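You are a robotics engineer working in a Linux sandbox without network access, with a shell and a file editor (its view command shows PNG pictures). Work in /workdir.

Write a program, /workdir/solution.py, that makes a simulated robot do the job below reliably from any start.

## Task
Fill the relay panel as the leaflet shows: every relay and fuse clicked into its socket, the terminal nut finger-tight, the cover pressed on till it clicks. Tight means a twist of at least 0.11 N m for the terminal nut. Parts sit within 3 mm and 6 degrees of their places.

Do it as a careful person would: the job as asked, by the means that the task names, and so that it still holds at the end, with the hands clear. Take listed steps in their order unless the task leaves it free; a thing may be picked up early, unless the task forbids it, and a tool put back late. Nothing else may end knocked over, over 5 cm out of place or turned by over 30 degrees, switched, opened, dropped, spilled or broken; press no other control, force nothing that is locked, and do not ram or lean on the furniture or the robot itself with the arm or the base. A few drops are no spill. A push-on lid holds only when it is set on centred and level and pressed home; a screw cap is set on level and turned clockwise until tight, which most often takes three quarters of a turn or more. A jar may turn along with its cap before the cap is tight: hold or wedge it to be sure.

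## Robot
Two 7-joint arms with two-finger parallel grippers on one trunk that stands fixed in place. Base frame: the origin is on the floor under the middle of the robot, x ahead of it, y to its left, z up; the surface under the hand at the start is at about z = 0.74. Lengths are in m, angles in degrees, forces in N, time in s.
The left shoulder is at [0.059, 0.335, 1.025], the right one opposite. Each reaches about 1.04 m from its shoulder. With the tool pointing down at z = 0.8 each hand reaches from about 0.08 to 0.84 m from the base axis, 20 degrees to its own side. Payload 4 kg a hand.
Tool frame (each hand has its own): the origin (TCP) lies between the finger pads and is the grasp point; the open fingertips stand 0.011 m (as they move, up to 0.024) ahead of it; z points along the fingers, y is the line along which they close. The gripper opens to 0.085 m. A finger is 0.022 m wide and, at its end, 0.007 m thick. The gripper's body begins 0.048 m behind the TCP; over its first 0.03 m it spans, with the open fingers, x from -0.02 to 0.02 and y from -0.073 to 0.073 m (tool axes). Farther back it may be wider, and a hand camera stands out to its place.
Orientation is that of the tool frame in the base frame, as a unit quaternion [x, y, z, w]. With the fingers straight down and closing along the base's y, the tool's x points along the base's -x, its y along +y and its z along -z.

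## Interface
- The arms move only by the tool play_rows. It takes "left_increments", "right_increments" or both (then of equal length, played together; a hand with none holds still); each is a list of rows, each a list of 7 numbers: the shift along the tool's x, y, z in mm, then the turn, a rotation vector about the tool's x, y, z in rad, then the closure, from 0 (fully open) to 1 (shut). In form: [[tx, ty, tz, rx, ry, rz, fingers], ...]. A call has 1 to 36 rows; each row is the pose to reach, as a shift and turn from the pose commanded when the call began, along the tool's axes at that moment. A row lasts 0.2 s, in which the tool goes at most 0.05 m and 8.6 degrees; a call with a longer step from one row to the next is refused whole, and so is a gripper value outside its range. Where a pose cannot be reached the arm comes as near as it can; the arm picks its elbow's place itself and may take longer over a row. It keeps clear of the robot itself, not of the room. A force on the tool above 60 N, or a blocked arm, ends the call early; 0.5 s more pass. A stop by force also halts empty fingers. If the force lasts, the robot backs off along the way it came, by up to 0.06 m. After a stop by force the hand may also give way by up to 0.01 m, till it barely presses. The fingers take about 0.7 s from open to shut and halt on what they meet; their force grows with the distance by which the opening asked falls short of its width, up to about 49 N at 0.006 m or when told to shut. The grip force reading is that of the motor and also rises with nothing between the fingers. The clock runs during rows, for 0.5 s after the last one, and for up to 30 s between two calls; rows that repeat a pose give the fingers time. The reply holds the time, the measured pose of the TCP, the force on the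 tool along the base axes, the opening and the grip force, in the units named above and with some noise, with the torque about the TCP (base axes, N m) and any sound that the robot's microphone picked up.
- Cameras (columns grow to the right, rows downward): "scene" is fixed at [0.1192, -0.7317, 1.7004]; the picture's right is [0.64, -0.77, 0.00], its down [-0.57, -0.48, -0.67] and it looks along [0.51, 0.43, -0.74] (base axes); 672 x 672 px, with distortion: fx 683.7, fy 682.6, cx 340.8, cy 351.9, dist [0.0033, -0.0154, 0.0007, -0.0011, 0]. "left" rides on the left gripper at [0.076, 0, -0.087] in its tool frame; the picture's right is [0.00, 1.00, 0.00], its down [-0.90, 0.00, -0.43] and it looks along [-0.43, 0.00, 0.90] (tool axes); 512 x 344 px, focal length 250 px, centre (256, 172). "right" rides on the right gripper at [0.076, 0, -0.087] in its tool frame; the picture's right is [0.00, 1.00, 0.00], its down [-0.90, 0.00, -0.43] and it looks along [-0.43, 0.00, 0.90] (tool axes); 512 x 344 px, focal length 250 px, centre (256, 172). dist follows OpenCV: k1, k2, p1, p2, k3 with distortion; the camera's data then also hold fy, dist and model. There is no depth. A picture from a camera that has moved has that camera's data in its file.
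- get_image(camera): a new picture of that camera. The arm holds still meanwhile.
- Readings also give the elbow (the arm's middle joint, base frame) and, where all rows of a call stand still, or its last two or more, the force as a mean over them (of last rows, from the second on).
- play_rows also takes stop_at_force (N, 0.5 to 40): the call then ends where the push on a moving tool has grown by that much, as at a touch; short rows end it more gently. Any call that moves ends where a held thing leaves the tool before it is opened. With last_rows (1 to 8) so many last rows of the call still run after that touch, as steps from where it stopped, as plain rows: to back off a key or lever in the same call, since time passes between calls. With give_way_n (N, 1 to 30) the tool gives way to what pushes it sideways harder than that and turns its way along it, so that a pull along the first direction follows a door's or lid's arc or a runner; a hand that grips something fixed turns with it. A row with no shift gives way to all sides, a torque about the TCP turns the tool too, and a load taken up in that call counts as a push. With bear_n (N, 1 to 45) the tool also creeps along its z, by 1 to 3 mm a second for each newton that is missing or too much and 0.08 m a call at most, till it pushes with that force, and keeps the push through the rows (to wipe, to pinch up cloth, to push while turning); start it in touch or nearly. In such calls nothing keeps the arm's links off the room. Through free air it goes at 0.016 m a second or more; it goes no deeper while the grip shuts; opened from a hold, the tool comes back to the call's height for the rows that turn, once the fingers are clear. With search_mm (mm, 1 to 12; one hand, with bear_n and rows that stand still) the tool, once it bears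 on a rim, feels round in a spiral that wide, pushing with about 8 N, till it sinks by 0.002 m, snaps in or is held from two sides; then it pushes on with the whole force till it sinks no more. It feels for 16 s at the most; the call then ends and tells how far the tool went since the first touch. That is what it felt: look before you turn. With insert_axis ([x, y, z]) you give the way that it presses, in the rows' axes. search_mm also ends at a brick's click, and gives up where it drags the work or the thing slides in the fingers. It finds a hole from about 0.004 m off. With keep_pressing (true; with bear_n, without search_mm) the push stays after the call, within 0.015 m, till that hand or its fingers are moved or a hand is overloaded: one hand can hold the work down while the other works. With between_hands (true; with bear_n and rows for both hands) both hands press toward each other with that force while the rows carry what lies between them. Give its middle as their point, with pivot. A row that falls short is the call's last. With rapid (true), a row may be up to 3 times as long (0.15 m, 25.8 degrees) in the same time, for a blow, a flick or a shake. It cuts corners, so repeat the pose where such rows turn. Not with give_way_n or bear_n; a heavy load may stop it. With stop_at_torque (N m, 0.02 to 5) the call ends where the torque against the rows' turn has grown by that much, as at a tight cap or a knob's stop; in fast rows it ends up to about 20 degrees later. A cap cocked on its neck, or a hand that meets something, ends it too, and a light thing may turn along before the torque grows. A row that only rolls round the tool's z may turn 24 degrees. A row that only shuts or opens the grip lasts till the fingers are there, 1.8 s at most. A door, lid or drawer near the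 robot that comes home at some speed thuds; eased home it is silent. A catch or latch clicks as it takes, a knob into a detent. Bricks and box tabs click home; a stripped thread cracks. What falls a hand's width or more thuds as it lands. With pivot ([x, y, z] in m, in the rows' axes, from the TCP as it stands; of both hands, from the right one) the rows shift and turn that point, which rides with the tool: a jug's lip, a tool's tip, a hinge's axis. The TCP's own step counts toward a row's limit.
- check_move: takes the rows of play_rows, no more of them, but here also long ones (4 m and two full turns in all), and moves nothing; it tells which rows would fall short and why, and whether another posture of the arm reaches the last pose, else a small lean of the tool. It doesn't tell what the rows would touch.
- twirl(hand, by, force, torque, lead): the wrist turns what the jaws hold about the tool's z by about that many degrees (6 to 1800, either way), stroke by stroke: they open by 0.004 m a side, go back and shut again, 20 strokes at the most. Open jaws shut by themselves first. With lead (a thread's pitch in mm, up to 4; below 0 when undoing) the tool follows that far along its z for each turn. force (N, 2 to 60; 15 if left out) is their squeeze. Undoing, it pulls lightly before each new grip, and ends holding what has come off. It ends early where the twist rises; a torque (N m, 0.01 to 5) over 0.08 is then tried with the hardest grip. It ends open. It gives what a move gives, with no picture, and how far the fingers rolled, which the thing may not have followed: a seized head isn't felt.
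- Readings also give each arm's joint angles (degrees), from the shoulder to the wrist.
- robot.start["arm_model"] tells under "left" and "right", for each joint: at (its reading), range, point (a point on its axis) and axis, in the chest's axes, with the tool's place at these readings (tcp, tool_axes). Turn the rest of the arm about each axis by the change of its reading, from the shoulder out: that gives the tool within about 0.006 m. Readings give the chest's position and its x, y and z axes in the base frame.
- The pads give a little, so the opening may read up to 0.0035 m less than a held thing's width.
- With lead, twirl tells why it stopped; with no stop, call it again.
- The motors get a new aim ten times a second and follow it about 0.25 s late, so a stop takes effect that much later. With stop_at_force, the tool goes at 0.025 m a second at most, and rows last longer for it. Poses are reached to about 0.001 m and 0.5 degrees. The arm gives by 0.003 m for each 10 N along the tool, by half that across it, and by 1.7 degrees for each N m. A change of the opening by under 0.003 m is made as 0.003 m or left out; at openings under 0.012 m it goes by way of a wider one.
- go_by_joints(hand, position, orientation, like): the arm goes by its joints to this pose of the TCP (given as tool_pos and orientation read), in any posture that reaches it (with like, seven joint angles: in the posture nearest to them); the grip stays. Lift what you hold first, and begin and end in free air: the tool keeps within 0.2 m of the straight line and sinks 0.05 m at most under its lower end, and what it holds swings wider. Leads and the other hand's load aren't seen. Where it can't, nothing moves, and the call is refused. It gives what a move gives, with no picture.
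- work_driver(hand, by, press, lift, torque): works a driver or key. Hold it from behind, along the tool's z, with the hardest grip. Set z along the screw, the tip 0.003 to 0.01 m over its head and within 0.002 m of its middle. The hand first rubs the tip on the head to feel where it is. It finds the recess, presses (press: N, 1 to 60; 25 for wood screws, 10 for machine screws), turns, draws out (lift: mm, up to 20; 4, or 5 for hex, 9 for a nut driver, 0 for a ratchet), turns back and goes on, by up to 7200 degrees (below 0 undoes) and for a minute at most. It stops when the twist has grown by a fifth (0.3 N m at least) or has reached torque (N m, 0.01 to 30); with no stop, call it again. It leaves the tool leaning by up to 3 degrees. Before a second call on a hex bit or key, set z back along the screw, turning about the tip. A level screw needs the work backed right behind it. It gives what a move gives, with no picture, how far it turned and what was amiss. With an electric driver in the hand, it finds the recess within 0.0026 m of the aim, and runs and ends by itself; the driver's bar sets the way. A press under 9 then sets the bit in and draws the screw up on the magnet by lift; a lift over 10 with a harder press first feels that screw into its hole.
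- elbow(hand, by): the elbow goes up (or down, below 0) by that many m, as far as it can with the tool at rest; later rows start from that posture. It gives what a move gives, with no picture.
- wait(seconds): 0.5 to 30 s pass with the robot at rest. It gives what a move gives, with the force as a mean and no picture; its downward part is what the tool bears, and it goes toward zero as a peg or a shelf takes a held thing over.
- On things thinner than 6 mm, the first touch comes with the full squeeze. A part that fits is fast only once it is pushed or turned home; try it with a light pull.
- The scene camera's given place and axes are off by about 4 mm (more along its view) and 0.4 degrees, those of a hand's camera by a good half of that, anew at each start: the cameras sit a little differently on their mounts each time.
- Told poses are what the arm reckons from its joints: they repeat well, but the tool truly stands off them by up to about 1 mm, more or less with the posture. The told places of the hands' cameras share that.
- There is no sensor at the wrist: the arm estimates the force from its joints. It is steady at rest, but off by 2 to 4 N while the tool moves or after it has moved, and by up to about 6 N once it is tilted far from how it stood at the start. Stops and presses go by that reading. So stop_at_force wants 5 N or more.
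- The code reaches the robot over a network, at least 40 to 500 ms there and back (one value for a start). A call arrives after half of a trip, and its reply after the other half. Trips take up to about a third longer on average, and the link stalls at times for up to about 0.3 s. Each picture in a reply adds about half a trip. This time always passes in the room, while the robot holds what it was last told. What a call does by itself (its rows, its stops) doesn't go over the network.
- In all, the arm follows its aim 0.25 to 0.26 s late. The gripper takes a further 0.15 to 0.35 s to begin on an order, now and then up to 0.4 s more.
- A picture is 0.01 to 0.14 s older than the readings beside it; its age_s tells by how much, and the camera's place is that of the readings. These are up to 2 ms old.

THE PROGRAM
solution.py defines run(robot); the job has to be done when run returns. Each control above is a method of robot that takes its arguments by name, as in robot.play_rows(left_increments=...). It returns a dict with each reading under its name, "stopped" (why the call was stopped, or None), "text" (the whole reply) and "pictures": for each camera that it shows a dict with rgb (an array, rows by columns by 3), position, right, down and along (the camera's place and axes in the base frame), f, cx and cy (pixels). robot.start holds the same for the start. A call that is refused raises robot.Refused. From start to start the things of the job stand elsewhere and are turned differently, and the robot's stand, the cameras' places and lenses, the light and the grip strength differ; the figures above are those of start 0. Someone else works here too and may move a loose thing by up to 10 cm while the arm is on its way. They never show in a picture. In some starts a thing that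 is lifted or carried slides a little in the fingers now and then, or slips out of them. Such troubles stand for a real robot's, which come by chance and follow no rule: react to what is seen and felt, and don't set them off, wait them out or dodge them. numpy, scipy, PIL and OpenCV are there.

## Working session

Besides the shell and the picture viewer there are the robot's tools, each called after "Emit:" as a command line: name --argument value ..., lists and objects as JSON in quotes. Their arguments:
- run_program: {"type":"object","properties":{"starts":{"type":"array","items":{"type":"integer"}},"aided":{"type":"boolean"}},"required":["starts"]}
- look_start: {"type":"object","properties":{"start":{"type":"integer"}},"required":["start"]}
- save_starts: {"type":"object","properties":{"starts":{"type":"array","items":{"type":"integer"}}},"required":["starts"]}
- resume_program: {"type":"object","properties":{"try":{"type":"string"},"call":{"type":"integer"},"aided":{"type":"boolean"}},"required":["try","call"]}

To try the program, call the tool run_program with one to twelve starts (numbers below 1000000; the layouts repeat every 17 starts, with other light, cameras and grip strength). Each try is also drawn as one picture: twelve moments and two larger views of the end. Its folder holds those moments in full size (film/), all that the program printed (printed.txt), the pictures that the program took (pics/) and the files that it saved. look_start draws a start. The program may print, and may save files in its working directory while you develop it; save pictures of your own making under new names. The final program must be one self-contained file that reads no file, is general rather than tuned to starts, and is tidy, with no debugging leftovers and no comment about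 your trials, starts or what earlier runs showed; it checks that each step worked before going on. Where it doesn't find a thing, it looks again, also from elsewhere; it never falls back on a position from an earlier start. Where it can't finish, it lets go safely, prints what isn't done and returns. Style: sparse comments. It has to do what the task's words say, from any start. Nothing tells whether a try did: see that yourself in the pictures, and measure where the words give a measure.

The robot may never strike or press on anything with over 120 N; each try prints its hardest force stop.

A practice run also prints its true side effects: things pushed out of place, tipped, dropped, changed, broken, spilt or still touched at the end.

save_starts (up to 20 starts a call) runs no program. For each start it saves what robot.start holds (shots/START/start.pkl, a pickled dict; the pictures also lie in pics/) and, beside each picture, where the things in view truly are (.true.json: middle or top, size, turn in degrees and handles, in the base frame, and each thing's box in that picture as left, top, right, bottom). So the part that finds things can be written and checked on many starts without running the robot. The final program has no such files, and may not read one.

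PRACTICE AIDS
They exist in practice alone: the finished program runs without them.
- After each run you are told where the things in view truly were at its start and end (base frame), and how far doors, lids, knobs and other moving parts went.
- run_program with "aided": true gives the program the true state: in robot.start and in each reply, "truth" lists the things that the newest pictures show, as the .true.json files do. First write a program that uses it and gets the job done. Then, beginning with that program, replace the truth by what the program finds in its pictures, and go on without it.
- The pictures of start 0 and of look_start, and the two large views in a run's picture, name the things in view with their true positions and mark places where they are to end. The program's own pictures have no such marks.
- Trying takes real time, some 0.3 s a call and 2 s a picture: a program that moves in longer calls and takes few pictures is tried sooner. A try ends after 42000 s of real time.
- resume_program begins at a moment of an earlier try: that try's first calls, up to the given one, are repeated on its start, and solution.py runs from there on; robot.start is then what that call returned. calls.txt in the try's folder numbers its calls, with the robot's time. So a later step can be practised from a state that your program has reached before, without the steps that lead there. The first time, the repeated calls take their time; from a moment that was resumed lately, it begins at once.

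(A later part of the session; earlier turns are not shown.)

```bash
cd /workdir; cat src/e_things.py; cat src/f_plan.py; cat t.py
```

```text
# ---------------------------------------------------------------- the things on the table

PITCH = 46
SOCKET_TOP = 43
# rows as the leaflet orders them: place across the panel (mm), and the parts from left to right
ROWS = [(46, "grey black purple black grey"),
        (-8, "red yellow orange green blue"),
        (-47, "green blue yellow red orange")]
COLUMNS = [14 + PITCH * k for k in (2, 1, 0, -1, -2)]
STUD = (-28, -112)
LEAD, TORQUE = 1.25 * MM, 0.2
SOCKET_SIZES = [(16, 16), (6.6, 17.6), (6.6, 17.6)]


def socket_boxes(rows, columns, top):
    return [box((x - a, x + a), (y - b, y + b), (0, top)) for x, (a, b) in zip(rows, SOCKET_SIZES) for y in columns]


def top_wires(boxes):
    return [wire for b in boxes for wire in loop(corners(b)[[1, 3, 7, 5]])]


PANEL_SOCKETS = socket_boxes([x for x, _ in ROWS], COLUMNS, SOCKET_TOP)
PANEL_BOXES = [box(90, 150, (0, 8)), box(78.5, 133.5, (0, 22)), box(74.5, 129.5, (0, 28)), *PANEL_SOCKETS,
               box((STUD[0] - 10, STUD[0] + 10), (STUD[1] - 10, STUD[1] + 10), (0, 48)),
               box((78, 120), (-107, -93), (0, 22)), box((92, 126), (-118, -82), (0, 3))]
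PANEL = Shape(rectangle(78.3, 133.3, 8), rectangle(78.3, 133.3, 21),
              top_wires([PANEL_BOXES[0], *PANEL_SOCKETS]) + loop(polygon(8, 11.5, 44, *STUD)), 14 * MM)
PANEL_PROBES = [("black", 0.028, [(box(78, 133, 0), 1)]),
                ("wood", 0.008, [(box(90, 150, 0), 6), (box(80, 135, 0), -4), (box(110, 170, 0), -2)])]

WALLS = [box((380, 900), 2000, (0, 2000)), box(2000, (-1200, -670), (0, 2000))]

TRAY_BOXES = [box(85, 120, (0, 8)), *socket_boxes((48, -18, -62), PITCH * np.arange(-2, 3), 21)]
TRAY = Shape(rectangle(85, 120, 0), rectangle(85, 120, 7), top_wires(TRAY_BOXES[1:]), 14 * MM)
TRAY_PROBES = [("cream", 0.012, [(box(85, 120, 0), 4), (box(110, 145, 0), -4)])]

COVER_PROBES = [("glass", 0.04, [(box(130, 76, 0), 2.5), (box(165, 110, 0), -2)]),
                ("black", 0.066, [(box(40, 7, 0), 1), (box(55, 22, 0), -1)])]

# the leaflet stands like a tent; its frame lies under the middle of its foot edge, x to the back
LEAFLET_FACE = turn("y", 29.5)
LEAFLET_BOXES = [box((0, 110), 210, (0, 305))]
LEAFLET = Shape(rectangle(96, 210, 0, 96), rectangle(1, 210, 265, 151), step=20 * MM)
LEAFLET_PROBES = [("cream", 0.003, [(box((0, 12), 208, 0), 1), (box((-15, -1), 208, 0), -1),
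                                    (box((0, 40), (215, 260), 0), -0.5), (box((0, 40), (-260, -215), 0), -0.5)])]


def best_views(views, point, count):
    """The views that show a point, nearest first."""
    return sorted((v for v in views if v.shows(point)), key=lambda v: np.linalg.norm(v.eye - point))[:count]


def find_flat(views, shape, probes, yaws, least):
    """The pose of a thing that stands level on the table, or None if it shows less clearly than that."""
    T, score = search_flat(views, probes, yaws)
    if score < least:
        return None
    return adjust(views, [shape], [T], (8, 8, 0, 0, 0, 3), (7, 7, 6, 5, 4, 3, 2, 2, 1.5, 1.5))[0]


# ---------------------------------------------------------------- the loose parts

def blade_wires(places, half, length):
    ends = [np.array([(x - half, y, 0), (x - half, y, -length), (x + half, y, -length), (x + half, y, 0)]) * MM
            for x, y in places]
    return [wire for ring in ends for wire in loop(ring)[:3]]


class Kind:
    """A sort of part, gripped by its first box. That looks alike after each of the turns; the wires do not."""

    def __init__(self, name, low, high, boxes, wires=(), turns=(np.eye(3),), step=4 * MM):
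        self.name, self.boxes = name, boxes
        self.body = body = boxes[0]
        self.bare, self.whole = Shape(low, high), Shape(low, high, wires, step)
        self.skin = np.vstack([skin(b, 2 * step) for b in boxes])
        self.middle = self.bare.middle
        self.turns = [shift(*self.middle) @ pose(R) @ shift(*-self.middle) for R in turns]
        self.tips = np.vstack([low, high, *(corners(b) for b in self.boxes[1:])])
        self.length = body[1, 2] - self.tips[:, 2].min()
        self.prongs = corners(boxes[-1])[::2] * (0.45, 0.94, 1)
        cells = (np.indices((10, 10, 10)).reshape(3, -1).T + 0.5) / 10
        self.filling = body[0] + cells * (body[1] - body[0])


CUBE_TURNS = [axes(z, np.roll(np.abs(z), k)) for z in np.r_[np.eye(3), -np.eye(3)] for k in (1, 2)]
OVER = [np.eye(3), np.diag([1, -1, -1])]
RELAY = Kind("relay", rectangle(13.7, 13.7, 0.3), rectangle(13.7, 13.7, 25.7),
             [box(14, 14, (0, 26)), box(11.2, 8.5, (-12, 0))],
             blade_wires(itertools.product((-8, 8), repeat=2), 3.1, 12), CUBE_TURNS)
FUSE = Kind("fuse", rectangle(14.3, 3.3, 0), rectangle(14.6, 4.4, 22),
            [box(14.6, 4.45, (0, 22)), box(12.2, 0.5, (-11, 0))],
            blade_wires([(-8.2, 0), (8.2, 0)], 4, 11), OVER)
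NUT = Kind("nut", polygon(8, 11, 0), polygon(8, 10.7, 18), [box(11, 11, (0, 19))], turns=OVER)
COVER = Kind("cover", rectangle(40, 7, 55), rectangle(40, 7, 77), [box(40, 7, (55, 77)), box(133.5, 78.5, (0, 55))],
             loop(rectangle(133.3, 78.3, 0)) + loop(rectangle(133.3, 78.3, 54.5)), step=10 * MM)
KINDS = {"grey": [RELAY], "black": [RELAY], "purple": [RELAY], "red": [FUSE, NUT],
         "orange": [FUSE], "yellow": [FUSE], "green": [FUSE], "blue": [FUSE]}
# the leaflet's steps in their order: each part with its place on the panel
STEPS = [[(FUSE if row else RELAY, colour, shift(x * MM, y * MM, SOCKET_TOP * MM) @ turn("z", 90))
          for y, colour in zip(COLUMNS, colours.split())] for row, (x, colours) in enumerate(ROWS)]
STEPS += [[(NUT, "red", shift(*np.multiply(STUD, MM), 44 * MM) @ turn("z", 112.5))],
          [(COVER, "black", shift(z=22 * MM) @ turn("z", 90))]]
ANY_WAY = Rotation.from_quat(np.random.default_rng(0).standard_normal((5000, 4))).as_matrix()
LYING = np.array([(turn("z", yaw) @ turn("x", 90))[:3, :3] for yaw in range(0, 360, 10)])


@dataclass(eq=False)
class Part:
    kind: Kind
    colour: str
    T: np.ndarray
    quality: float = 0.0

    @property
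    def name(self):
        return f"{self.colour} {self.kind.name}" if self.kind in (RELAY, FUSE) else self.kind.name

    @property
    def at(self):
        return apply(self.T, self.kind.middle)


def sunk(points):
    """A prior against poses that put these points into the table."""
    return lambda poses: 40 * np.maximum(0, TABLE - MM - (poses[:, 2, :3] @ points.T + poses[:, 2, 3:]).min(1))


FACE_X, FACE_Y = np.mgrid[-10:11, -10:11]


def face_score(views, T, score):
    """The mean score of the upright pictures (a pixel a mm) of a face at this pose, by how squarely it is seen."""
    points = apply(T, np.dstack([FACE_X, FACE_Y, 0 * FACE_X]).reshape(-1, 3) * MM)
    got, weights = 0.0, 0.3
    for view in views:
        facing = float(unit(view.eye - T[:3, 3]) @ T[:3, 2])
        u, v, free = (a.reshape(FACE_X.shape) for a in view.place(np.float32(apply(inv(view.T), points).T[None])))
        if facing > 0.3 and free.mean() > 0.7:
            patch = cv2.remap(view.value, u, v, cv2.INTER_LINEAR)
            got, weights = got + facing * score(patch / (patch.mean() + 0.2)), weights + facing
    return got / weights


def lettered(patch):
    marks = np.abs(np.gradient(patch, axis=0))
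    line = min(marks[(np.abs(FACE_Y) < 4) & (side * FACE_X > 0)].mean() for side in (-1, 1))
    return line - 2 * max(marks[side * FACE_Y > 5].mean() for side in (-1, 1))


def holed(patch):
    radius = np.hypot(FACE_X, FACE_Y)
    return np.median(patch[np.abs(radius - 7) < 1.5]) - np.percentile(patch[radius < 4], 30) - 0.12


def markings(views, kind, T):
    """How far its ends speak for a pose: a relay's top has a line of print along the blades, the nut's foot a hole."""
    top = T @ shift(z=2 * kind.middle[2])
    if kind is RELAY:
        return 2.5 * np.clip(face_score(views, top, lettered), 0, 0.05)
    if kind is NUT:
        return face_score(views, T @ DOWN, holed) - face_score(views, top, holed)
    return 0.0


def tell_ends(fit, kind, T, spread, trust=0.0):
    """Of the poses in which the body looks the same, the one that fits with its blades and markings."""
    poses, scores = fit.climb(kind.whole, [T @ way for way in kind.turns], spread, 0.7 * MM, 3, 20)
    scores += trust * (np.abs(poses[:, :3, 0] @ T[:3, 0]) + poses[:, :3, 2] @ T[:3, 2] > 1.8)
    scores += [markings(fit.views, kind, P) for P in poses]
    return poses[scores.argmax()]


def spill(views, kind, colour, T):
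    """How many times larger than a part the patch of its colour is."""
    ratios = []
    for view in views:
        labels = cv2.connectedComponents(np.uint8(view.mask(colour) > 0.5))[1]
        hull = cv2.convexHull(np.int32(view.project(apply(T, corners(kind.body)))[0]))
        under = labels[cv2.fillConvexPoly(np.zeros(labels.shape, np.uint8), hull, 1) > 0]
        if under.any():
            ratios.append((labels == np.bincount(under[under > 0]).argmax()).sum() / len(under))
    return np.median(ratios) if ratios else 0.0


def centred(kind, turns, places):
    """Poses of a part, so turned, with its middle at these places."""
    poses = np.tile(np.eye(4), (len(turns), 1, 1))
    poses[:, :3, :3], poses[:, :3, 3] = turns, places - turns @ kind.middle
    return poses


def refine(fit, kind, seeds, prior):
    """The best pose of a part near these poses, which come best first; the prior speaks for its blades too."""
    seeds, _ = fit.climb(kind.bare, seeds, (1.5, 1.5, 1.5, 6, 6, 6), 0.7 * MM)
    fit.prior = prior
    T = tell_ends(fit, kind, seeds[0], (0.6, 0.6, 0.6, 2, 2, 2))
    return fit.climb(kind.whole, [T], (0.8, 0.8, 0.8, 3, 3, 3), 0, 6, 60)[0][0]


def fit_part(views, kind, colour, near):
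    """The pose of a part near a point, in any position."""
    fit = Fit(views, colour, near, sunk(kind.tips[:8]))
    turns = np.r_[ANY_WAY[:700 if kind is FUSE else 200], LYING, [turn("z", a)[:3, :3] for a in range(0, 180, 15)]]
    seeds = centred(kind, turns, near)
    seeds[:, 2, 3] += fit.prior(seeds) / 40
    seeds = seeds[np.argsort(-fit.score(kind.bare, seeds, 3 * MM))[:10]]
    seeds, _ = fit.climb(kind.bare, seeds, (4, 4, 4, 11, 11, 11), 2 * MM, 5, 30)
    T = refine(fit, kind, seeds[:4], sunk(kind.tips))
    excess = max(0.0, spill(views, kind, colour, T) - 1.4) if colour in HUES else 0.0
    return Part(kind, colour, T, fit.quality(kind.bare, T) - 0.25 * excess)


def fit_fallen(views, near, solids):
    """The grey or black relay that has changed these views around a point."""
    def crowded(point, radius):
        return lambda poses: 20 * np.maximum(0, radius - solids.distances(poses[:, :3] @ np.r_[point, 1]).min(0))

    fit = Fit(views, "changed", near, crowded(RELAY.middle, 11 * MM))
    seeds = centred(RELAY, ANY_WAY, near + fit.random.standard_normal((len(ANY_WAY), 3)) * (7 * MM, 7 * MM, 4 * MM))
    seeds = seeds[np.argsort(-fit.score(RELAY.bare, seeds, 2.5 * MM))[:30]]
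    seeds, _ = fit.climb(RELAY.bare, seeds, (3, 3, 3, 9, 9, 9), 1.5 * MM, 5, 30)
    T = refine(fit, RELAY, seeds[:8], crowded(-8 * MM * UP, 3 * MM))
    shades = []
    for view in views:
        u, v, free = view.place(np.float32(apply(inv(view.T) @ T, RELAY.filling).T[None]))
        shades += list(cv2.remap(view.value, u, v, cv2.INTER_NEAREST)[free])
    return Part(RELAY, "grey" if np.median(shades or [0]) > 0.6 else "black", T, fit.quality(RELAY.bare, T))


def fit_load(views, part, spread, turnable=True):
    """How a part sits between the pads, from views placed in the tool's frame, and how well that shows.

    The spread (mm along the tool's x and z, degrees about its y) tells how far it is likely to be off."""
    kind = part.kind

    def prior(poses):
        off = (poses[:, :3, :3] @ kind.middle + poses[:, :3, 3] - part.at) / MM
        turned = np.degrees(np.arcsin(np.minimum(1, np.abs(poses[:, 0, :3] @ part.T[2, :3]))))
        return 0.025 * np.log1p((off[:, 0] / spread[0]) ** 2 + (off[:, 2] / spread[1]) ** 2 + (turned / spread[2]) ** 2)

    fit = Fit(views, part.colour if part.colour in HUES else None, part.at, prior)
    about = shift(*part.at)
    steps = np.arange(-8, 9, 2) * MM
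    seeds = np.array([about @ shift(x, 0, z) @ turn("y", a) @ inv(about) @ part.T
                      for x, z, a in itertools.product(steps, steps, range(-24, 25, 6))])
    seeds = np.r_[[part.T], seeds[np.argsort(-fit.score(kind.bare, seeds, MM))[:7]]]
    seeds, _ = fit.climb(kind.bare, seeds, (1, 0.3, 1, 0.3, 3, 0.3), 0.5 * MM, 5, 30)
    T, fit.prior = seeds[0], None
    if turnable:
        turned = tell_ends(fit, kind, T, (0.5, 0.2, 0.5, 0, 0, 0), 0.04)
        T = turned if gap(turned, T)[1] > 45 else T
    return T, fit.quality(kind.bare, T)


def fit_cover(views, start):
    """The cover however it has come to rest after a fall from that pose."""
    near = apply(start, COVER.middle)
    fit = Fit(views, "black", near, sunk(COVER.tips))
    steps = fit.random.standard_normal((6000, 6)) * sigmas((25, 25, 0, 14, 14, 10))
    steps[:, 2] = fit.random.uniform(TABLE + COVER.middle[2], near[2] + 0.01, len(steps)) - near[2]
    seeds = np.array([shift(*near) @ twist(step) @ shift(*-near) @ start for step in steps])
    seeds = seeds[np.argsort(-fit.score(COVER.bare, seeds, 4 * MM))[:16]]
    seeds, _ = fit.climb(COVER.bare, seeds, (5, 5, 5, 8, 8, 8), 2 * MM, 6, 40)
    seeds, _ = fit.climb(COVER.whole, seeds[:6], (1, 1, 1, 5, 5, 2), 2 * MM, 6, 60)
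    T = fit.settle(COVER.whole, seeds[0], (1, 1, 1, 1.5, 1.5, 1), (MM, 0))
    return Part(COVER, "black", T, fit.quality(COVER.bare, T))


def spots(views, colour):
    """Places where the views agree on a small patch of this colour, the clearest first."""
    heights = np.array([5, 14, 25, 36, 48, 58]) * MM
    levels = []
    for z, share, count in zip(heights, *votes(views, colour, heights)):
        share = np.where(count > 1, share + 0.5, 0)
        around = blur(share, 9) / (blur(np.float32(count > 1), 9) + 0.01)
        levels.append(blur(share, 1.7 if colour in HUES else 2.6) - around - 2 * z)
    levels = np.array(levels)
    best, height = levels.max(0), TABLE + heights[levels.argmax(0)]
    peaks = np.argwhere((best == ndimage.maximum_filter(best, 7)) & (best > 0.22))
    return [(np.r_[FIELD_ORIGIN + FIELD_STEP * peak, height[tuple(peak)]], best[tuple(peak)])
            for peak in sorted(peaks, key=lambda peak: -best[tuple(peak)])]


# ---------------------------------------------------------------- keeping clear

TABLE_TOP = (shift(z=TABLE), [box(3000, 3000, (-500, 0))])
HAND_POINTS = np.vstack([skin(b, 16 * MM) for b in HAND_BOXES])


class Solids:
    """Boxes to keep clear of, from a list of (pose, boxes)."""

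    def __init__(self, things):
        boxes = [(T, b) for T, group in things for b in group]
        self.R = np.array([T[:3, :3] for T, _ in boxes])
        self.centre = np.array([apply(T, b.mean(0)) for T, b in boxes])
        self.half = np.array([(b[1] - b[0]) / 2 for _, b in boxes])

    def distances(self, points, which=slice(None)):
        over = np.abs((points - self.centre[which, None]) @ self.R[which]) - self.half[which, None]
< truncated lines 305-459 >
...   """Grips from the top by which a part can be seated, the straightest first."""
    hold, reach = {FUSE: (14, 9), RELAY: (18, 8), NUT: (14, 6)}[kind]
    for pitch, yaw in itertools.product((0,) if kind is NUT else (0, 4, -4, 8, -8, 12, -12, 17, -17, 22, -22), yaws):
        width = 2 * kind.body[1, 0 if yaw % 180 else 1]
        beyond = (reach - 9 * math.sin(math.radians(abs(pitch)))) * MM
        F = shift(z=hold * MM) @ turn("z", yaw) @ turn("y", pitch) @ DOWN @ shift(z=beyond - tip(width))
        yield Grip(F, width, "seat", (pitch / 10) ** 2)


def side_grips(part):
    """All grips from roughly above, with their costs."""
    kind, grips = part.kind, []
    tipped = max(0, angle(part.T[:3, 2], UP) - 50)
    for frame, width in jaw_frames(kind):
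        passable = kind is not NUT and 20 * MM < width < 30 * MM
        slant = 90 - angle((part.T @ frame)[:3, 1], UP)
        for pitch, share in itertools.product(range(-180, 180, 10), (0, 0.5, 1)):
            skew = share * slant
            if abs(skew) > 35 or (share and abs(skew) < 4):
                continue
            A = frame @ turn("y", pitch) @ DOWN
            A = min((A @ turn("x", s * skew) for s in (1, -1)), key=lambda B: abs((part.T @ B)[2, 1]))
            lean = angle((part.T @ A)[:3, 2], -UP)
            if lean > 56:
                continue
            blades = -np.sign(A[2, 0]) if abs(A[2, 0]) > 0.3 else 0
            passing = passable and abs(pitch) >= 80 and abs(skew) < 9
            for side, depth in itertools.product((-5, 0, 5), (9, 6, 4, 2.5, 1, -0.5, -2, -4)):
                F = A @ shift(side * MM, 0, depth * MM - tip(width))
                area = pad_area(kind, F, width)
                if area < 18:
                    continue
                cost = (lean / 32) ** 2 + 65 / area + (skew / 11) ** 2 + 0.02 * abs(depth - 6)
                if kind is NUT:
                    rights_it = max(0, abs(pitch) - tipped) / 12 - 2.5 * (tipped > 0)
                    cost += rights_it if frame[2, 2] > 0.5 else 2.5
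                cost += 0.05 * abs(side - 5 * blades) + ((abs(pitch) - 95) / 70) ** 2 if passing else 0.03 * abs(side)
                for flip in (0, 180):
                    turned = F @ turn("z", flip)
                    awkward = passing and turned[2, 0] > 0.3
                    grips.append(Grip(turned, width, "pass" if passing else "move", cost + 0.8 * awkward))
    return grips


def pinches(part, lane):
    """Upright grips in all directions, by whatever corners stand out: good enough to move a part out of a gap."""
    points = part.kind.tips if part.kind is NUT else part.kind.skin
    for yaw, depth in itertools.product(range(0, 360, 10), (-4, -8, -16) if part.kind is RELAY else (6, 4, 2.5)):
        for side in (-5, 0, 5) if yaw % 90 else range(-7, 8):
            A = inv(part.T) @ downward(part.at, lane + yaw) @ shift(side * MM, 0, depth * MM)
            x, y, z = apply(inv(A), points).T
            caught = (np.abs(x) < 12 * MM) & (z < 0)
            if caught.any() and z[caught].min() < -4 * MM:
                width, cost = np.ptp(y[caught]), 2.2 + 0.05 * (abs(side) - depth)
                yield Grip(A @ shift(0, y[caught].min() + width / 2, -tip(width)), width, "move", cost)


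def seating(arm, F, width, seat, solids):
    """The tool pose that puts a part so held on its seat, or None."""
    options = []
    for flip in (0, 180) if angle(F[:3, 2], -UP) < 28 else ():
        T = seat @ turn("z", flip) @ F
        q = arm.solve(shift(z=0.05) @ T)
        if q is not None and abs(q[6]) < 2.8 and solids.admit(T, width + 4 * MM, 0.5 * MM):
            options.append((abs(q[6]) + 0.5 * abs(q[6] - arm.q[6]), T))
    return min(options, key=lambda option: option[0])[1] if options else None


def meeting(solids, *poses):
    """Poses of hands that point at the origin, moved to the lowest point over the station where they have room."""
    for rise in np.arange(0, 0.13, 0.02):
        placed = [shift(*STATION + rise * UP) @ T @ shift(z=-20 * MM) for T in poses]
        if all(solids.admit(T, 0.05, 0.035, 0.02) for T in placed):
            break
    return placed


def presenting(arm, F, solids):
    """The pose in which a hand with this grip offers the part's top to the other hand."""
    apart = np.clip(angle(F[:3, 2], -UP), 80, 150)
    lean = turn("x", -arm.sign * apart / 2)
    T = max((lean @ turn("z", yaw) @ DOWN for yaw in (90, -90)), key=lambda T: (T @ inv(F))[:3, 2] @ (0, -arm.sign, 1))
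    return meeting(solids, T, pose(axes(-(T @ inv(F))[:3, 2], (1, 0, 0))))[0]


def taking(arm, part, giver, seat, solids, margin=1.8 * MM):
    """The grip by which an arm takes a part from the giver's hand (pose, opening) and can seat it, or None."""
    closing = (inv(part.T) @ giver[0])[:3, 1]
    yaws = (0, 180) if abs(closing[0]) > abs(closing[1]) else (90, 270)
    if part.kind is FUSE and yaws != (0, 180):
        return None
    other = Solids([hand(*giver)])
    for grip in top_grips(part.kind, yaws):
        grip.opening = grip.width + 16 * MM
        for shallower in (0, 3 * MM, 6 * MM):
            F = grip.F @ shift(z=-shallower)
            T = part.T @ F
            if not all(other.admit(T, width, margin, margin + 1.2 * MM) for width in (grip.opening, grip.width)):
                continue
            q, grip.F = arm.solve(T), F
            if (q is not None and abs(q[6]) < 2.6 and arm.solve(T @ shift(z=-0.05)) is not None
                    and solids.admit(T, grip.opening) and seating(arm, F, grip.width, seat, solids) is not None):
                return grip
            break
    return None


def reachable(grip, part, arm, solids):
    """Fills in the arm and the widest opening with which it gets to this grip; False if there is none."""
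    T = part.T @ grip.F
    if not arm.in_range(T) or not solids.admit(T, grip.width, 1.2 * MM):
        return False
    if grip.purpose == "move" and not solids.admit(T, LEAST_SHARE * grip.width, -MM):
        return False
    for stand_off, spare, cost in ROOM:
        opening = grip.width + 2 * stand_off
        if all(solids.admit(T @ shift(z=-back), opening, 1.2 * MM, spare=spare) for back in (0, 0.02, 0.045, HOVER)):
            q = arm.solve(T)
            if q is None or abs(q[6]) > 2.85 or arm.solve(T @ shift(z=-HOVER), q) is None:
                return False
            grip.arm, grip.opening, grip.cost = arm, opening, grip.cost + cost
            return True
    return False


def times_tried(T, poses):
    return sum(np.linalg.norm(A[:3, 3] - T[:3, 3]) < 0.02 and abs(np.sum(A[:3, 1:3] * T[:3, 1:3], 0)).min() > 0.94
               for A in poses)


def choose_grip(arms, part, seat, solids, failed=(), lane=0):
    """The best grip on a loose part on its way to a seat (None: just out of the way), or None."""
    kind, extra = part.kind, {}
    from_top = list(top_grips(kind, {FUSE: (0, 180), RELAY: (0, 90, 180, 270), NUT: range(0, 360, 45)}[kind]))
    for arm in arms:
        seats = (g.cost for g in from_top if seat is not None and seating(arm, g.F, g.width, seat, solids) is not None)
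        extra[arm] = min(next(seats, np.inf), 9)
    options, sideways = [], [*side_grips(part), *pinches(part, lane)]
    for arm, other in (arms, arms[::-1]):
        far = np.linalg.norm((part.at - arm.shoulder)[:2]) + 30 * max(0.0, -arm.sign * part.at[1] - 0.2)
        for grip in sideways:
            options.append(replace(grip, purpose="move", arm=arm, cost=grip.cost + far + 4.5))
            if grip.purpose == "pass" and extra[other] < 9:
                options.append(replace(grip, arm=arm, cost=grip.cost + far + extra[other]))
        if extra[arm] < 9 and part.T[2, 2] > 0.6:
            options += [replace(grip, arm=arm, cost=grip.cost + far) for grip in from_top]
    for grip in options:
        T = part.T @ grip.F
        grip.cost += 0.07 * (3 - np.sum(grip.arm.aim[:3, :3] * T[:3, :3]))
        grip.cost += 2 * times_tried(T, failed)
    best = None
    for grip in sorted(options, key=lambda grip: grip.cost):
        if best and grip.cost >= best.cost:
            break
        if not reachable(grip, part, grip.arm, solids) or (best and grip.cost >= best.cost):
            continue
        if grip.purpose == "seat" and kind is not NUT and seating(grip.arm, grip.F, grip.width, seat, solids) is None:
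            continue
        if grip.purpose == "pass":
            T = presenting(grip.arm, grip.F, solids)
            held = replace(part, T=T @ inv(grip.F) @ shift(z=-2 * MM))
            if grip.arm.solve(T) is None or not taking(arms[arms[0] is grip.arm], held, (T, grip.width), seat, solids):
                continue
        best = grip
    return best


def pulls(part, things, yaw):
    """Shifts that slide a part to a place with more room or nearer to the robot, the best first."""
    points, options = apply(part.T, part.kind.skin) + 3 * MM * UP, []
    least = min(things.clearance(points), 0) - 2 * MM
    for direction, length in itertools.product(range(0, 360, 30), (0.014, 0.025, 0.045, 0.08, 0.13)):
        pull = heading(yaw + direction) * length
        x, y, _ = end = part.at + pull
        if 0.3 < x < max(0.79, part.at[0]) and all(things.clearance(points + share * pull) > least
                                                   for share in np.linspace(0.1, 1, 10)):
            room = min(things.distances(end[None]).min(), 0.05)
            options.append((room - 0.12 * length - 0.5 * max(0, x - 0.73) - 0.5 * max(0, abs(y) - 0.4), pull))
    return [pull for _, pull in sorted(options, key=lambda option: -option[0])]


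def touching(T, point):
    """The pose, turned like this one, in which the lowest edge of the shut fingertips is at a point."""
    tips = rectangle(11, 7, tip(0) / MM) @ T[:3, :3].T
    return pose(T[:3, :3], point - tips[tips[:, 2] < tips[:, 2].min() + 2 * MM].mean(0))


def dragging(arms, part, pull, levels, solids, failed):
    """The way to move a part by a pull with the shut fingertips at one of these levels, or None."""
    points, body, way = apply(part.T, part.kind.skin), apply(part.T, skin(part.kind.body, 3 * MM)), unit(pull)
    low, top = body[:, 2].min(), body[:, 2].max()
    heights = {"low": low + 3 * MM, "high": top - 4.5 * MM, "top": top}
    options = itertools.product(range(0, 51, 10), levels, (0, 30, -30), arms, (90, -90, 0, 180))
    for lean, level, aside, arm, yaw in options:
        T = sighting(part.at, bearing(pull) + yaw, lean, bearing(part.at - arm.shoulder) + aside)
        crest = body[body[:, 2] > heights[level] - 2.5 * MM].mean(0)
        T = touching(T, np.r_[crest[:2], heights[level]])
        if level != "top":
            pads, met = apply(T, finger_points(0.0, 0.0)[0]), points[points[:, 2] > heights[level]]
            T[:3, 3] -= way * ((pads[pads[:, 2] < top + 2 * MM] @ way).max() - (met @ way).min() + 2.5 * MM)
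        path = [*(shift(*share * pull) @ T for share in np.linspace(0, 1, 6)), T @ shift(z=-0.03), T @ shift(z=-HOVER)]
        if times_tried(T, failed) or not all(arm.in_range(A) and solids.admit(A, 0.0, 1.5 * MM) for A in path):
            continue
        q = arm.solve(T)
        if q is not None and abs(q[6]) < 2.6 and all(arm.solve(A, q) is not None for A in path):
            return Grip(inv(part.T) @ T, 0.0, level, DRAG_COST, 0.0, arm, pull)
    return None


def resting(arm, spot, solids):
    """The tool pose that lets the hand's load rest at a spot, lying flat (the nut: standing), or None."""
    part = arm.load
    axis = part.T[:3, 2]
    if part.kind is NUT and abs(axis[1]) > 0.5:
        up = -UP
    elif part.kind is NUT:
        up = axis if axis[2] < -0.4 else np.cross(axis, (0, 1, 0)) * -np.sign(axis[0] + 1e-9)
    else:
        faces = part.T[:3, :2].T if part.kind is RELAY else part.T[:3, 1:2].T
        up = min(np.r_[faces, -faces], key=lambda face: face[2])
    lean = math.radians(min(angle(up, -UP), 50))
    up = math.sin(lean) * unit(up * (1, 1, 0)) - math.cos(lean) * UP
    points = np.vstack([apply(part.T, part.kind.tips), HAND_POINTS,
                        *(corners(b) for width in (arm.span, arm.span + 0.012) for b in finger_boxes(width))])
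    options = []
    for yaw in range(0, 360, 30):
        T = turn("z", yaw) @ pose(axes(up, (0, 1, 0.1)).T)
        T[:3, 3] = spot - apply(T, part.at) * (1, 1, 0) + (1.5 * MM - apply(T, points)[:, 2].min()) * UP
        q = arm.solve(T)
        if q is not None and arm.solve(shift(z=0.05) @ T, q) is not None and solids.admit(T, arm.span + 0.012, 0.0, MM):
            options.append((np.abs(q - arm.q).max() + 0.5 * abs(q[6]), T))
    return min(options, key=lambda option: option[0])[1] if options else None


def cover_grip(arms, cover, seat, solids):
    """A grip on the cover's handle: straight, to seat it, or else askew, to move it nearer. None if there is none."""
    width, leans = 2 * COVER.body[1, 1], itertools.product(range(-30, 31, 6), repeat=2)
    for skew, pitch in sorted(leans, key=lambda lean: 6 * abs(lean[0]) + abs(lean[1])):
        options = []
        for arm, flip in itertools.product(arms, (0, 180)):
            height = 57 * MM + 0.011 * abs(math.sin(math.radians(pitch))) + 0.026 * abs(math.sin(math.radians(skew)))
            F = shift(z=height) @ turn("z", flip) @ turn("y", pitch) @ turn("x", skew) @ DOWN @ shift(z=-tip(width))
            T = cover.T @ F
            q = arm.solve(T)
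            if (q is None or abs(q[6]) > 2.85 or arm.solve(T @ shift(z=-0.1), q) is None
                    or not solids.admit(T, 0.04, 0.0)):
                continue
            seats = not skew and seating(arm, F, width, seat, solids) is not None
            cost = 10 * (not seats) + 3 * np.linalg.norm(cover.at - arm.shoulder) + 0.2 * abs(q[6])
            lifts = seats or (not skew and cover.T[2, 3] > TABLE + 6 * MM)
            options.append(Grip(F, width, "seat" if lifts else "move", cost, 0.04, arm))
        if options:
            return min(options, key=lambda grip: grip.cost)
    return None
from dev import *
import os
for d in sorted(glob.glob('runs/02[46]_start*')):
    start,L=load(d+'/record.pkl'); P=load(d+'/cases.pkl')['panel']
    tw=[i for i,e in enumerate(L) if e[0]=='twirl']
    if not tw: continue
    out=[]
    for x in (-47,-8):
        seat=apply(P,np.array([x,COLUMNS[4],48])*MM); seen=[]
        for i,e in enumerate(L):
            if e[0]=='get_image':
                for t in e[2].get('truth') or []:
                    if 'fuse' in t['name'] and np.linalg.norm(t['centre']-seat)<.005: seen.append((i,t))
        b=[t for i,t in seen if i<tw[0]]; a=[t for i,t in seen if i>tw[-1]]
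        f=lambda ts: (ts[-1]['centre'],ts[-1]['tilt']) if ts else None
        out.append(f'{f(b)} -> {f(a)}')
    print(d[5:],*out,sep=' | ')
    hard=[(i+1,e[0],{k:v for k,v in e[1].items() if 'incre' not in k}) for i,e in enumerate(L) if not isinstance(e[2],str) and 'passed its limit' in (e[2].get('stopped') or '')]
    if hard: print('   hard',hard)
```

```bash
cd /workdir; cat src/b_arm.py src/c_rig.py; sed -n 1,30p src/f_plan.py
```

```text
# ---------------------------------------------------------------- arms

class Trouble(Exception):
    """A step did not work; the caller may try again."""


class Refusal(Trouble):
    """The robot would not make a move, or not all of it, though it met nothing."""


class Stuck(Trouble):
    """Nothing more can be done about a part for now."""


class Arm:
    def __init__(self, start, side):
        model = start["arm_model"][side]
        chest = pose(np.array(start["chest axes"], float).T, start["chest position"])
        self.side = side
        self.sign = 1 if side == "left" else -1
        self.zero = np.radians(model["at"])
        self.limits = np.radians(model["range"]) + np.radians([4, -4])
        self.limits[3, 0] = math.radians(16)
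        self.points = apply(chest, model["point"])
        self.axes = unit(np.array(model["axis"]) @ chest[:3, :3].T)
        self.tool = chest @ pose(Rotation.from_matrix(np.array(model["tool_axes"]).T).as_matrix(), model["tcp"])
        self.skew = np.array([np.cross(np.eye(3), w) for w in self.axes])
        self.shoulder = self.points[1]
        self.read(start)
        self.aim = self.T.copy()
        self.closure = 0.0
        self.load = None
        self.span = 0.0
        self.camera = None

    def read(self, reply):
        s = self.side
        self.T = pose(Rotation.from_quat(reply[s + "_orientation"]).as_matrix(), reply[s + "_tool_pos"])
        self.q = np.radians(reply[s + "_joint angles"])
        self.width = reply[s + "_gripper_width"]
        self.force = np.array(reply[s + "_contact_force"])  # dev

    def forward(self, q):
        """Tool pose, and the joints' places and axes."""
        d = (q - self.zero)[:, None, None]
        steps = np.eye(3) + np.sin(d) * self.skew + (1 - np.cos(d)) * (self.skew @ self.skew)
        R, t = np.eye(3), np.zeros(3)
        places, directions = np.empty((7, 3)), np.empty((7, 3))
        for i in range(7):
            places[i], directions[i] = R @ self.points[i] + t, R @ self.axes[i]
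            R = R @ steps[i]
            t = places[i] - R @ self.points[i]
        return pose(R, t) @ self.tool, places, directions

    def in_range(self, T):
        wrist = T[:3, 3] - WRIST * T[:3, 2]
        own, other = np.linalg.norm(wrist - self.shoulder * [(1, 1, 1), (1, -1, 1)], axis=1)
        return 0.3 < own < 0.728 and other > 0.33 and own + other > 0.74

    def solve(self, T, seed=None):
        """Joint angles for a tool pose, elbow up or else nearest to the seed; None if out of reach."""
        if not self.in_range(T):
            return None
        if seed is not None:
            return self.descend(T, seed, None)
        swing = -self.sign * bearing(T[:3, 3] - WRIST * T[:3, 2] - self.shoulder)
        for elbow in (-30, 0, -60):
            rest = np.radians([swing - 0.42 * elbow, 40, elbow, 85, 10, 60, 0])
            D = inv(self.forward(rest)[0]) @ T
            roll = math.atan2(D[1, 0] - D[0, 1], D[0, 0] + D[1, 1])
            rest[6] = roll * np.sign(self.axes[6] @ self.tool[:3, 2])
            q = self.descend(T, rest, rest[2])
            if q is not None:
                return q
        return None

    def descend(self, T, q, elbow):
        q = np.array(q, float)
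        for _ in range(30):
            F, places, directions = self.forward(q)
            error = np.r_[T[:3, 3] - F[:3, 3], 0.3 * cv2.Rodrigues(T[:3, :3] @ F[:3, :3].T)[0].ravel()]
            if np.linalg.norm(error) < 2e-4:
                if elbow is not None:
                    q[6] = (q[6] + np.pi) % (2 * np.pi) - np.pi
                return q if ((q > self.limits[:, 0]) & (q < self.limits[:, 1])).all() else None
            J = np.vstack([np.cross(directions, F[:3, 3] - places).T, 0.3 * directions.T])
            if elbow is not None:
                J, error = np.vstack([J, 0.1 * np.eye(7)[2]]), np.r_[error, 0.1 * (elbow - q[2])]
            step = J.T @ np.linalg.solve(J @ J.T + 1e-5 * np.eye(len(J)), error)
            q += step * min(1.0, 0.5 / max(1e-9, np.abs(step).max()))
            q[3] = max(q[3], 0.15)
        return None


class Rig:
    """The robot's controls, in terms of tool poses in the base frame."""

    def __init__(self, robot):
        self.robot = robot
        self.arms = [Arm(robot.start, side) for side in SIDES]
        self.sounds = ""
        self.lost = None

    def other(self, arm):
        return self.arms[arm is self.arms[0]]

    def holder(self):
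        return next((arm for arm in self.arms if arm.load), None)

    def call(self, name, **arguments):
        try:
            return getattr(self.robot, name)(**arguments)
        except self.robot.Refused as refusal:
            raise Refusal(f"{name} was refused: {refusal}")

    def take_in(self, reply, arm, goal):
        """Reads the reply to a move; tells why the move stopped, or None."""
        for each in self.arms:
            each.read(reply)
        self.sounds += "".join(line for line in reply["text"].splitlines() if line.startswith("heard"))
        arrived = goal is not None and not reply["stopped"] and np.less(gap(arm.T, goal), (5 * MM, 3)).all()
        arm.aim = (goal if arrived else arm.T).copy()
        for each in self.arms:
            if each.load and each.width < each.span - 4 * MM:
                self.lost, each.load = replace(each.load, T=each.T @ each.load.T), None
                raise Trouble(f"the {self.lost.name} slipped out of the {each.side} hand")
        return reply["stopped"]

    def clicked(self):
        return "snap" in self.sounds or "click" in self.sounds

    def play(self, arm, poses, closures=None, **options):
        """Plays these poses as rows; tells why the call stopped, or None."""
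        closures = closures or [arm.closure] * len(poses)
        steps = [untwist(inv(arm.aim) @ T) for T in poses]
        rows = [[*(v[:3] / MM).tolist(), *v[3:].tolist(), closure] for v, closure in zip(steps, closures)]
        reply = self.call("play_rows", **{arm.side + "_increments": rows}, **options)
        arm.closure = closures[-1]
        return self.take_in(reply, arm, None if "bear_n" in options else poses[-1])

    def line(self, arm, T, step=0.04, **options):
        """Moves straight to a pose; tells why it stopped, or None."""
        poses = between(arm.aim, T, step)
        for i in range(0, len(poses), 30):
            stopped = self.play(arm, poses[i:i + 30], **options)
            if stopped:
                return stopped
        return None

    def check_arrival(self, arm, T, stopped):
        if stopped:
            raise Trouble(f"the {arm.side} hand did not get there ({stopped})")
        if gap(arm.T, T)[0] > 6 * MM:
            raise Refusal(f"the {arm.side} hand did not get there (out of reach)")

    def move(self, arm, T, step=0.04):
        if not np.less(gap(arm.aim, T), (0.2 * MM, 0.1)).all():
            self.check_arrival(arm, T, self.line(arm, T, step))

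    def feel(self, arm, T, step=2.5 * MM, force=8):
        """Moves to a pose or till it touches something; tells how far it fell short."""
        self.line(arm, T, step, stop_at_force=force)
        return gap(arm.T, T)[0]

    def wiggle_in(self, arm):
        """Feels round for the way in under the load, and bears down once it is found."""
        self.play(arm, [arm.aim] * 5, bear_n=45, search_mm=4, insert_axis=(-arm.aim[2, :3]).tolist())

    def shove(self, arm):
        """Presses down firmly. The arm yields on a slant, so the aim leans toward the shoulder."""
        deep = shift(*0.059 * unit(0.2 * heading(bearing(arm.shoulder - arm.aim[:3, 3])) - UP)) @ arm.aim
        if not self.line(arm, deep, 2 * MM, stop_at_force=40):
            arm.aim = deep
            self.line(arm, arm.T, 0.01)

    def holds_fast(self, arm):
        """Tries the load with a light pull."""
        return self.feel(arm, shift(z=0.012) @ arm.aim, MM, 8) > 6 * MM

    def twirl(self, arm, degrees):
        """One stroke on the nut, clockwise or back; tells whether it met the torque."""
        lead = math.copysign(LEAD / MM, degrees)
        reply = self.call("twirl", hand=arm.side, by=degrees, force=15, torque=TORQUE, lead=lead)
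        self.take_in(reply, arm, None)
        arm.closure = closure_for(arm.width)
        return "torque asked for" in reply["text"]

    def grip(self, arm, width):
        if abs(closure_for(width) - arm.closure) > 0.005:
            self.play(arm, [arm.aim], [closure_for(width)])

    def release(self, arm, by):
        arm.load = None
        self.grip(arm, arm.width + by)

    def swing(self, arm, T, q, splits=2):
        """Goes by the joints to a pose, in the posture q; a swing that is refused is tried in halves."""
        try:
            reply = self.call("go_by_joints", hand=arm.side, position=T[:3, 3].tolist(), like=np.degrees(q).tolist(),
                              orientation=Rotation.from_matrix(T[:3, :3]).as_quat().tolist())
        except Refusal:
            if not splits:
                raise
            half = (arm.q + q) / 2
            self.swing(arm, arm.forward(half)[0], half, splits - 1)
            self.swing(arm, T, q, splits - 1)
        else:
            self.check_arrival(arm, T, self.take_in(reply, arm, T))

    @contextmanager
    def visiting(self, arm, opening=None):
        """Whatever happens meanwhile, the hand comes back the way it went; with no load, it opens first."""
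        outside = arm.aim.copy()
        try:
            yield
        finally:
            if opening and not arm.load and arm.closure > closure_for(opening):
                self.grip(arm, opening)
            self.line(arm, outside, 0.02)

    def shoot(self, arm):
        """A picture by an arm's camera, with the boxes of the hands as they stand."""
        picture = self.call("get_image", camera=arm.side)["pictures"][arm.side]
        bodies = {arm: HAND_BOXES[:1], self.other(arm): HAND_BOXES}
        return picture, [(each.T, [grown(b, MM) for b in finger_boxes(each.width)] + bodies[each])
                         for each in self.arms]


# ---------------------------------------------------------------- keeping clear

TABLE_TOP = (shift(z=TABLE), [box(3000, 3000, (-500, 0))])
HAND_POINTS = np.vstack([skin(b, 16 * MM) for b in HAND_BOXES])


class Solids:
    """Boxes to keep clear of, from a list of (pose, boxes)."""

    def __init__(self, things):
        boxes = [(T, b) for T, group in things for b in group]
        self.R = np.array([T[:3, :3] for T, _ in boxes])
        self.centre = np.array([apply(T, b.mean(0)) for T, b in boxes])
        self.half = np.array([(b[1] - b[0]) / 2 for _, b in boxes])

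    def distances(self, points, which=slice(None)):
        over = np.abs((points - self.centre[which, None]) @ self.R[which]) - self.half[which, None]
        return np.linalg.norm(np.maximum(over, 0), axis=2) + np.minimum(over.max(2), 0)

    def clearance(self, points, most=0.03):
        middle = (points.min(0) + points.max(0)) / 2
        near = self.distances(middle[None])[:, 0] < np.linalg.norm(points - middle, axis=1).max() + most
        return min(most, self.distances(points, near).min()) if near.any() else most

    def admit(self, T, width, tips=MM, rest=5 * MM, spare=0.0):
        """Whether a hand at this pose stays this far from the boxes, its fingertips taken wider by the spare."""
        pads, links = finger_points(round(width, 3), spare)
        return all(self.clearance(apply(T, points), margin + MM) >= margin
```

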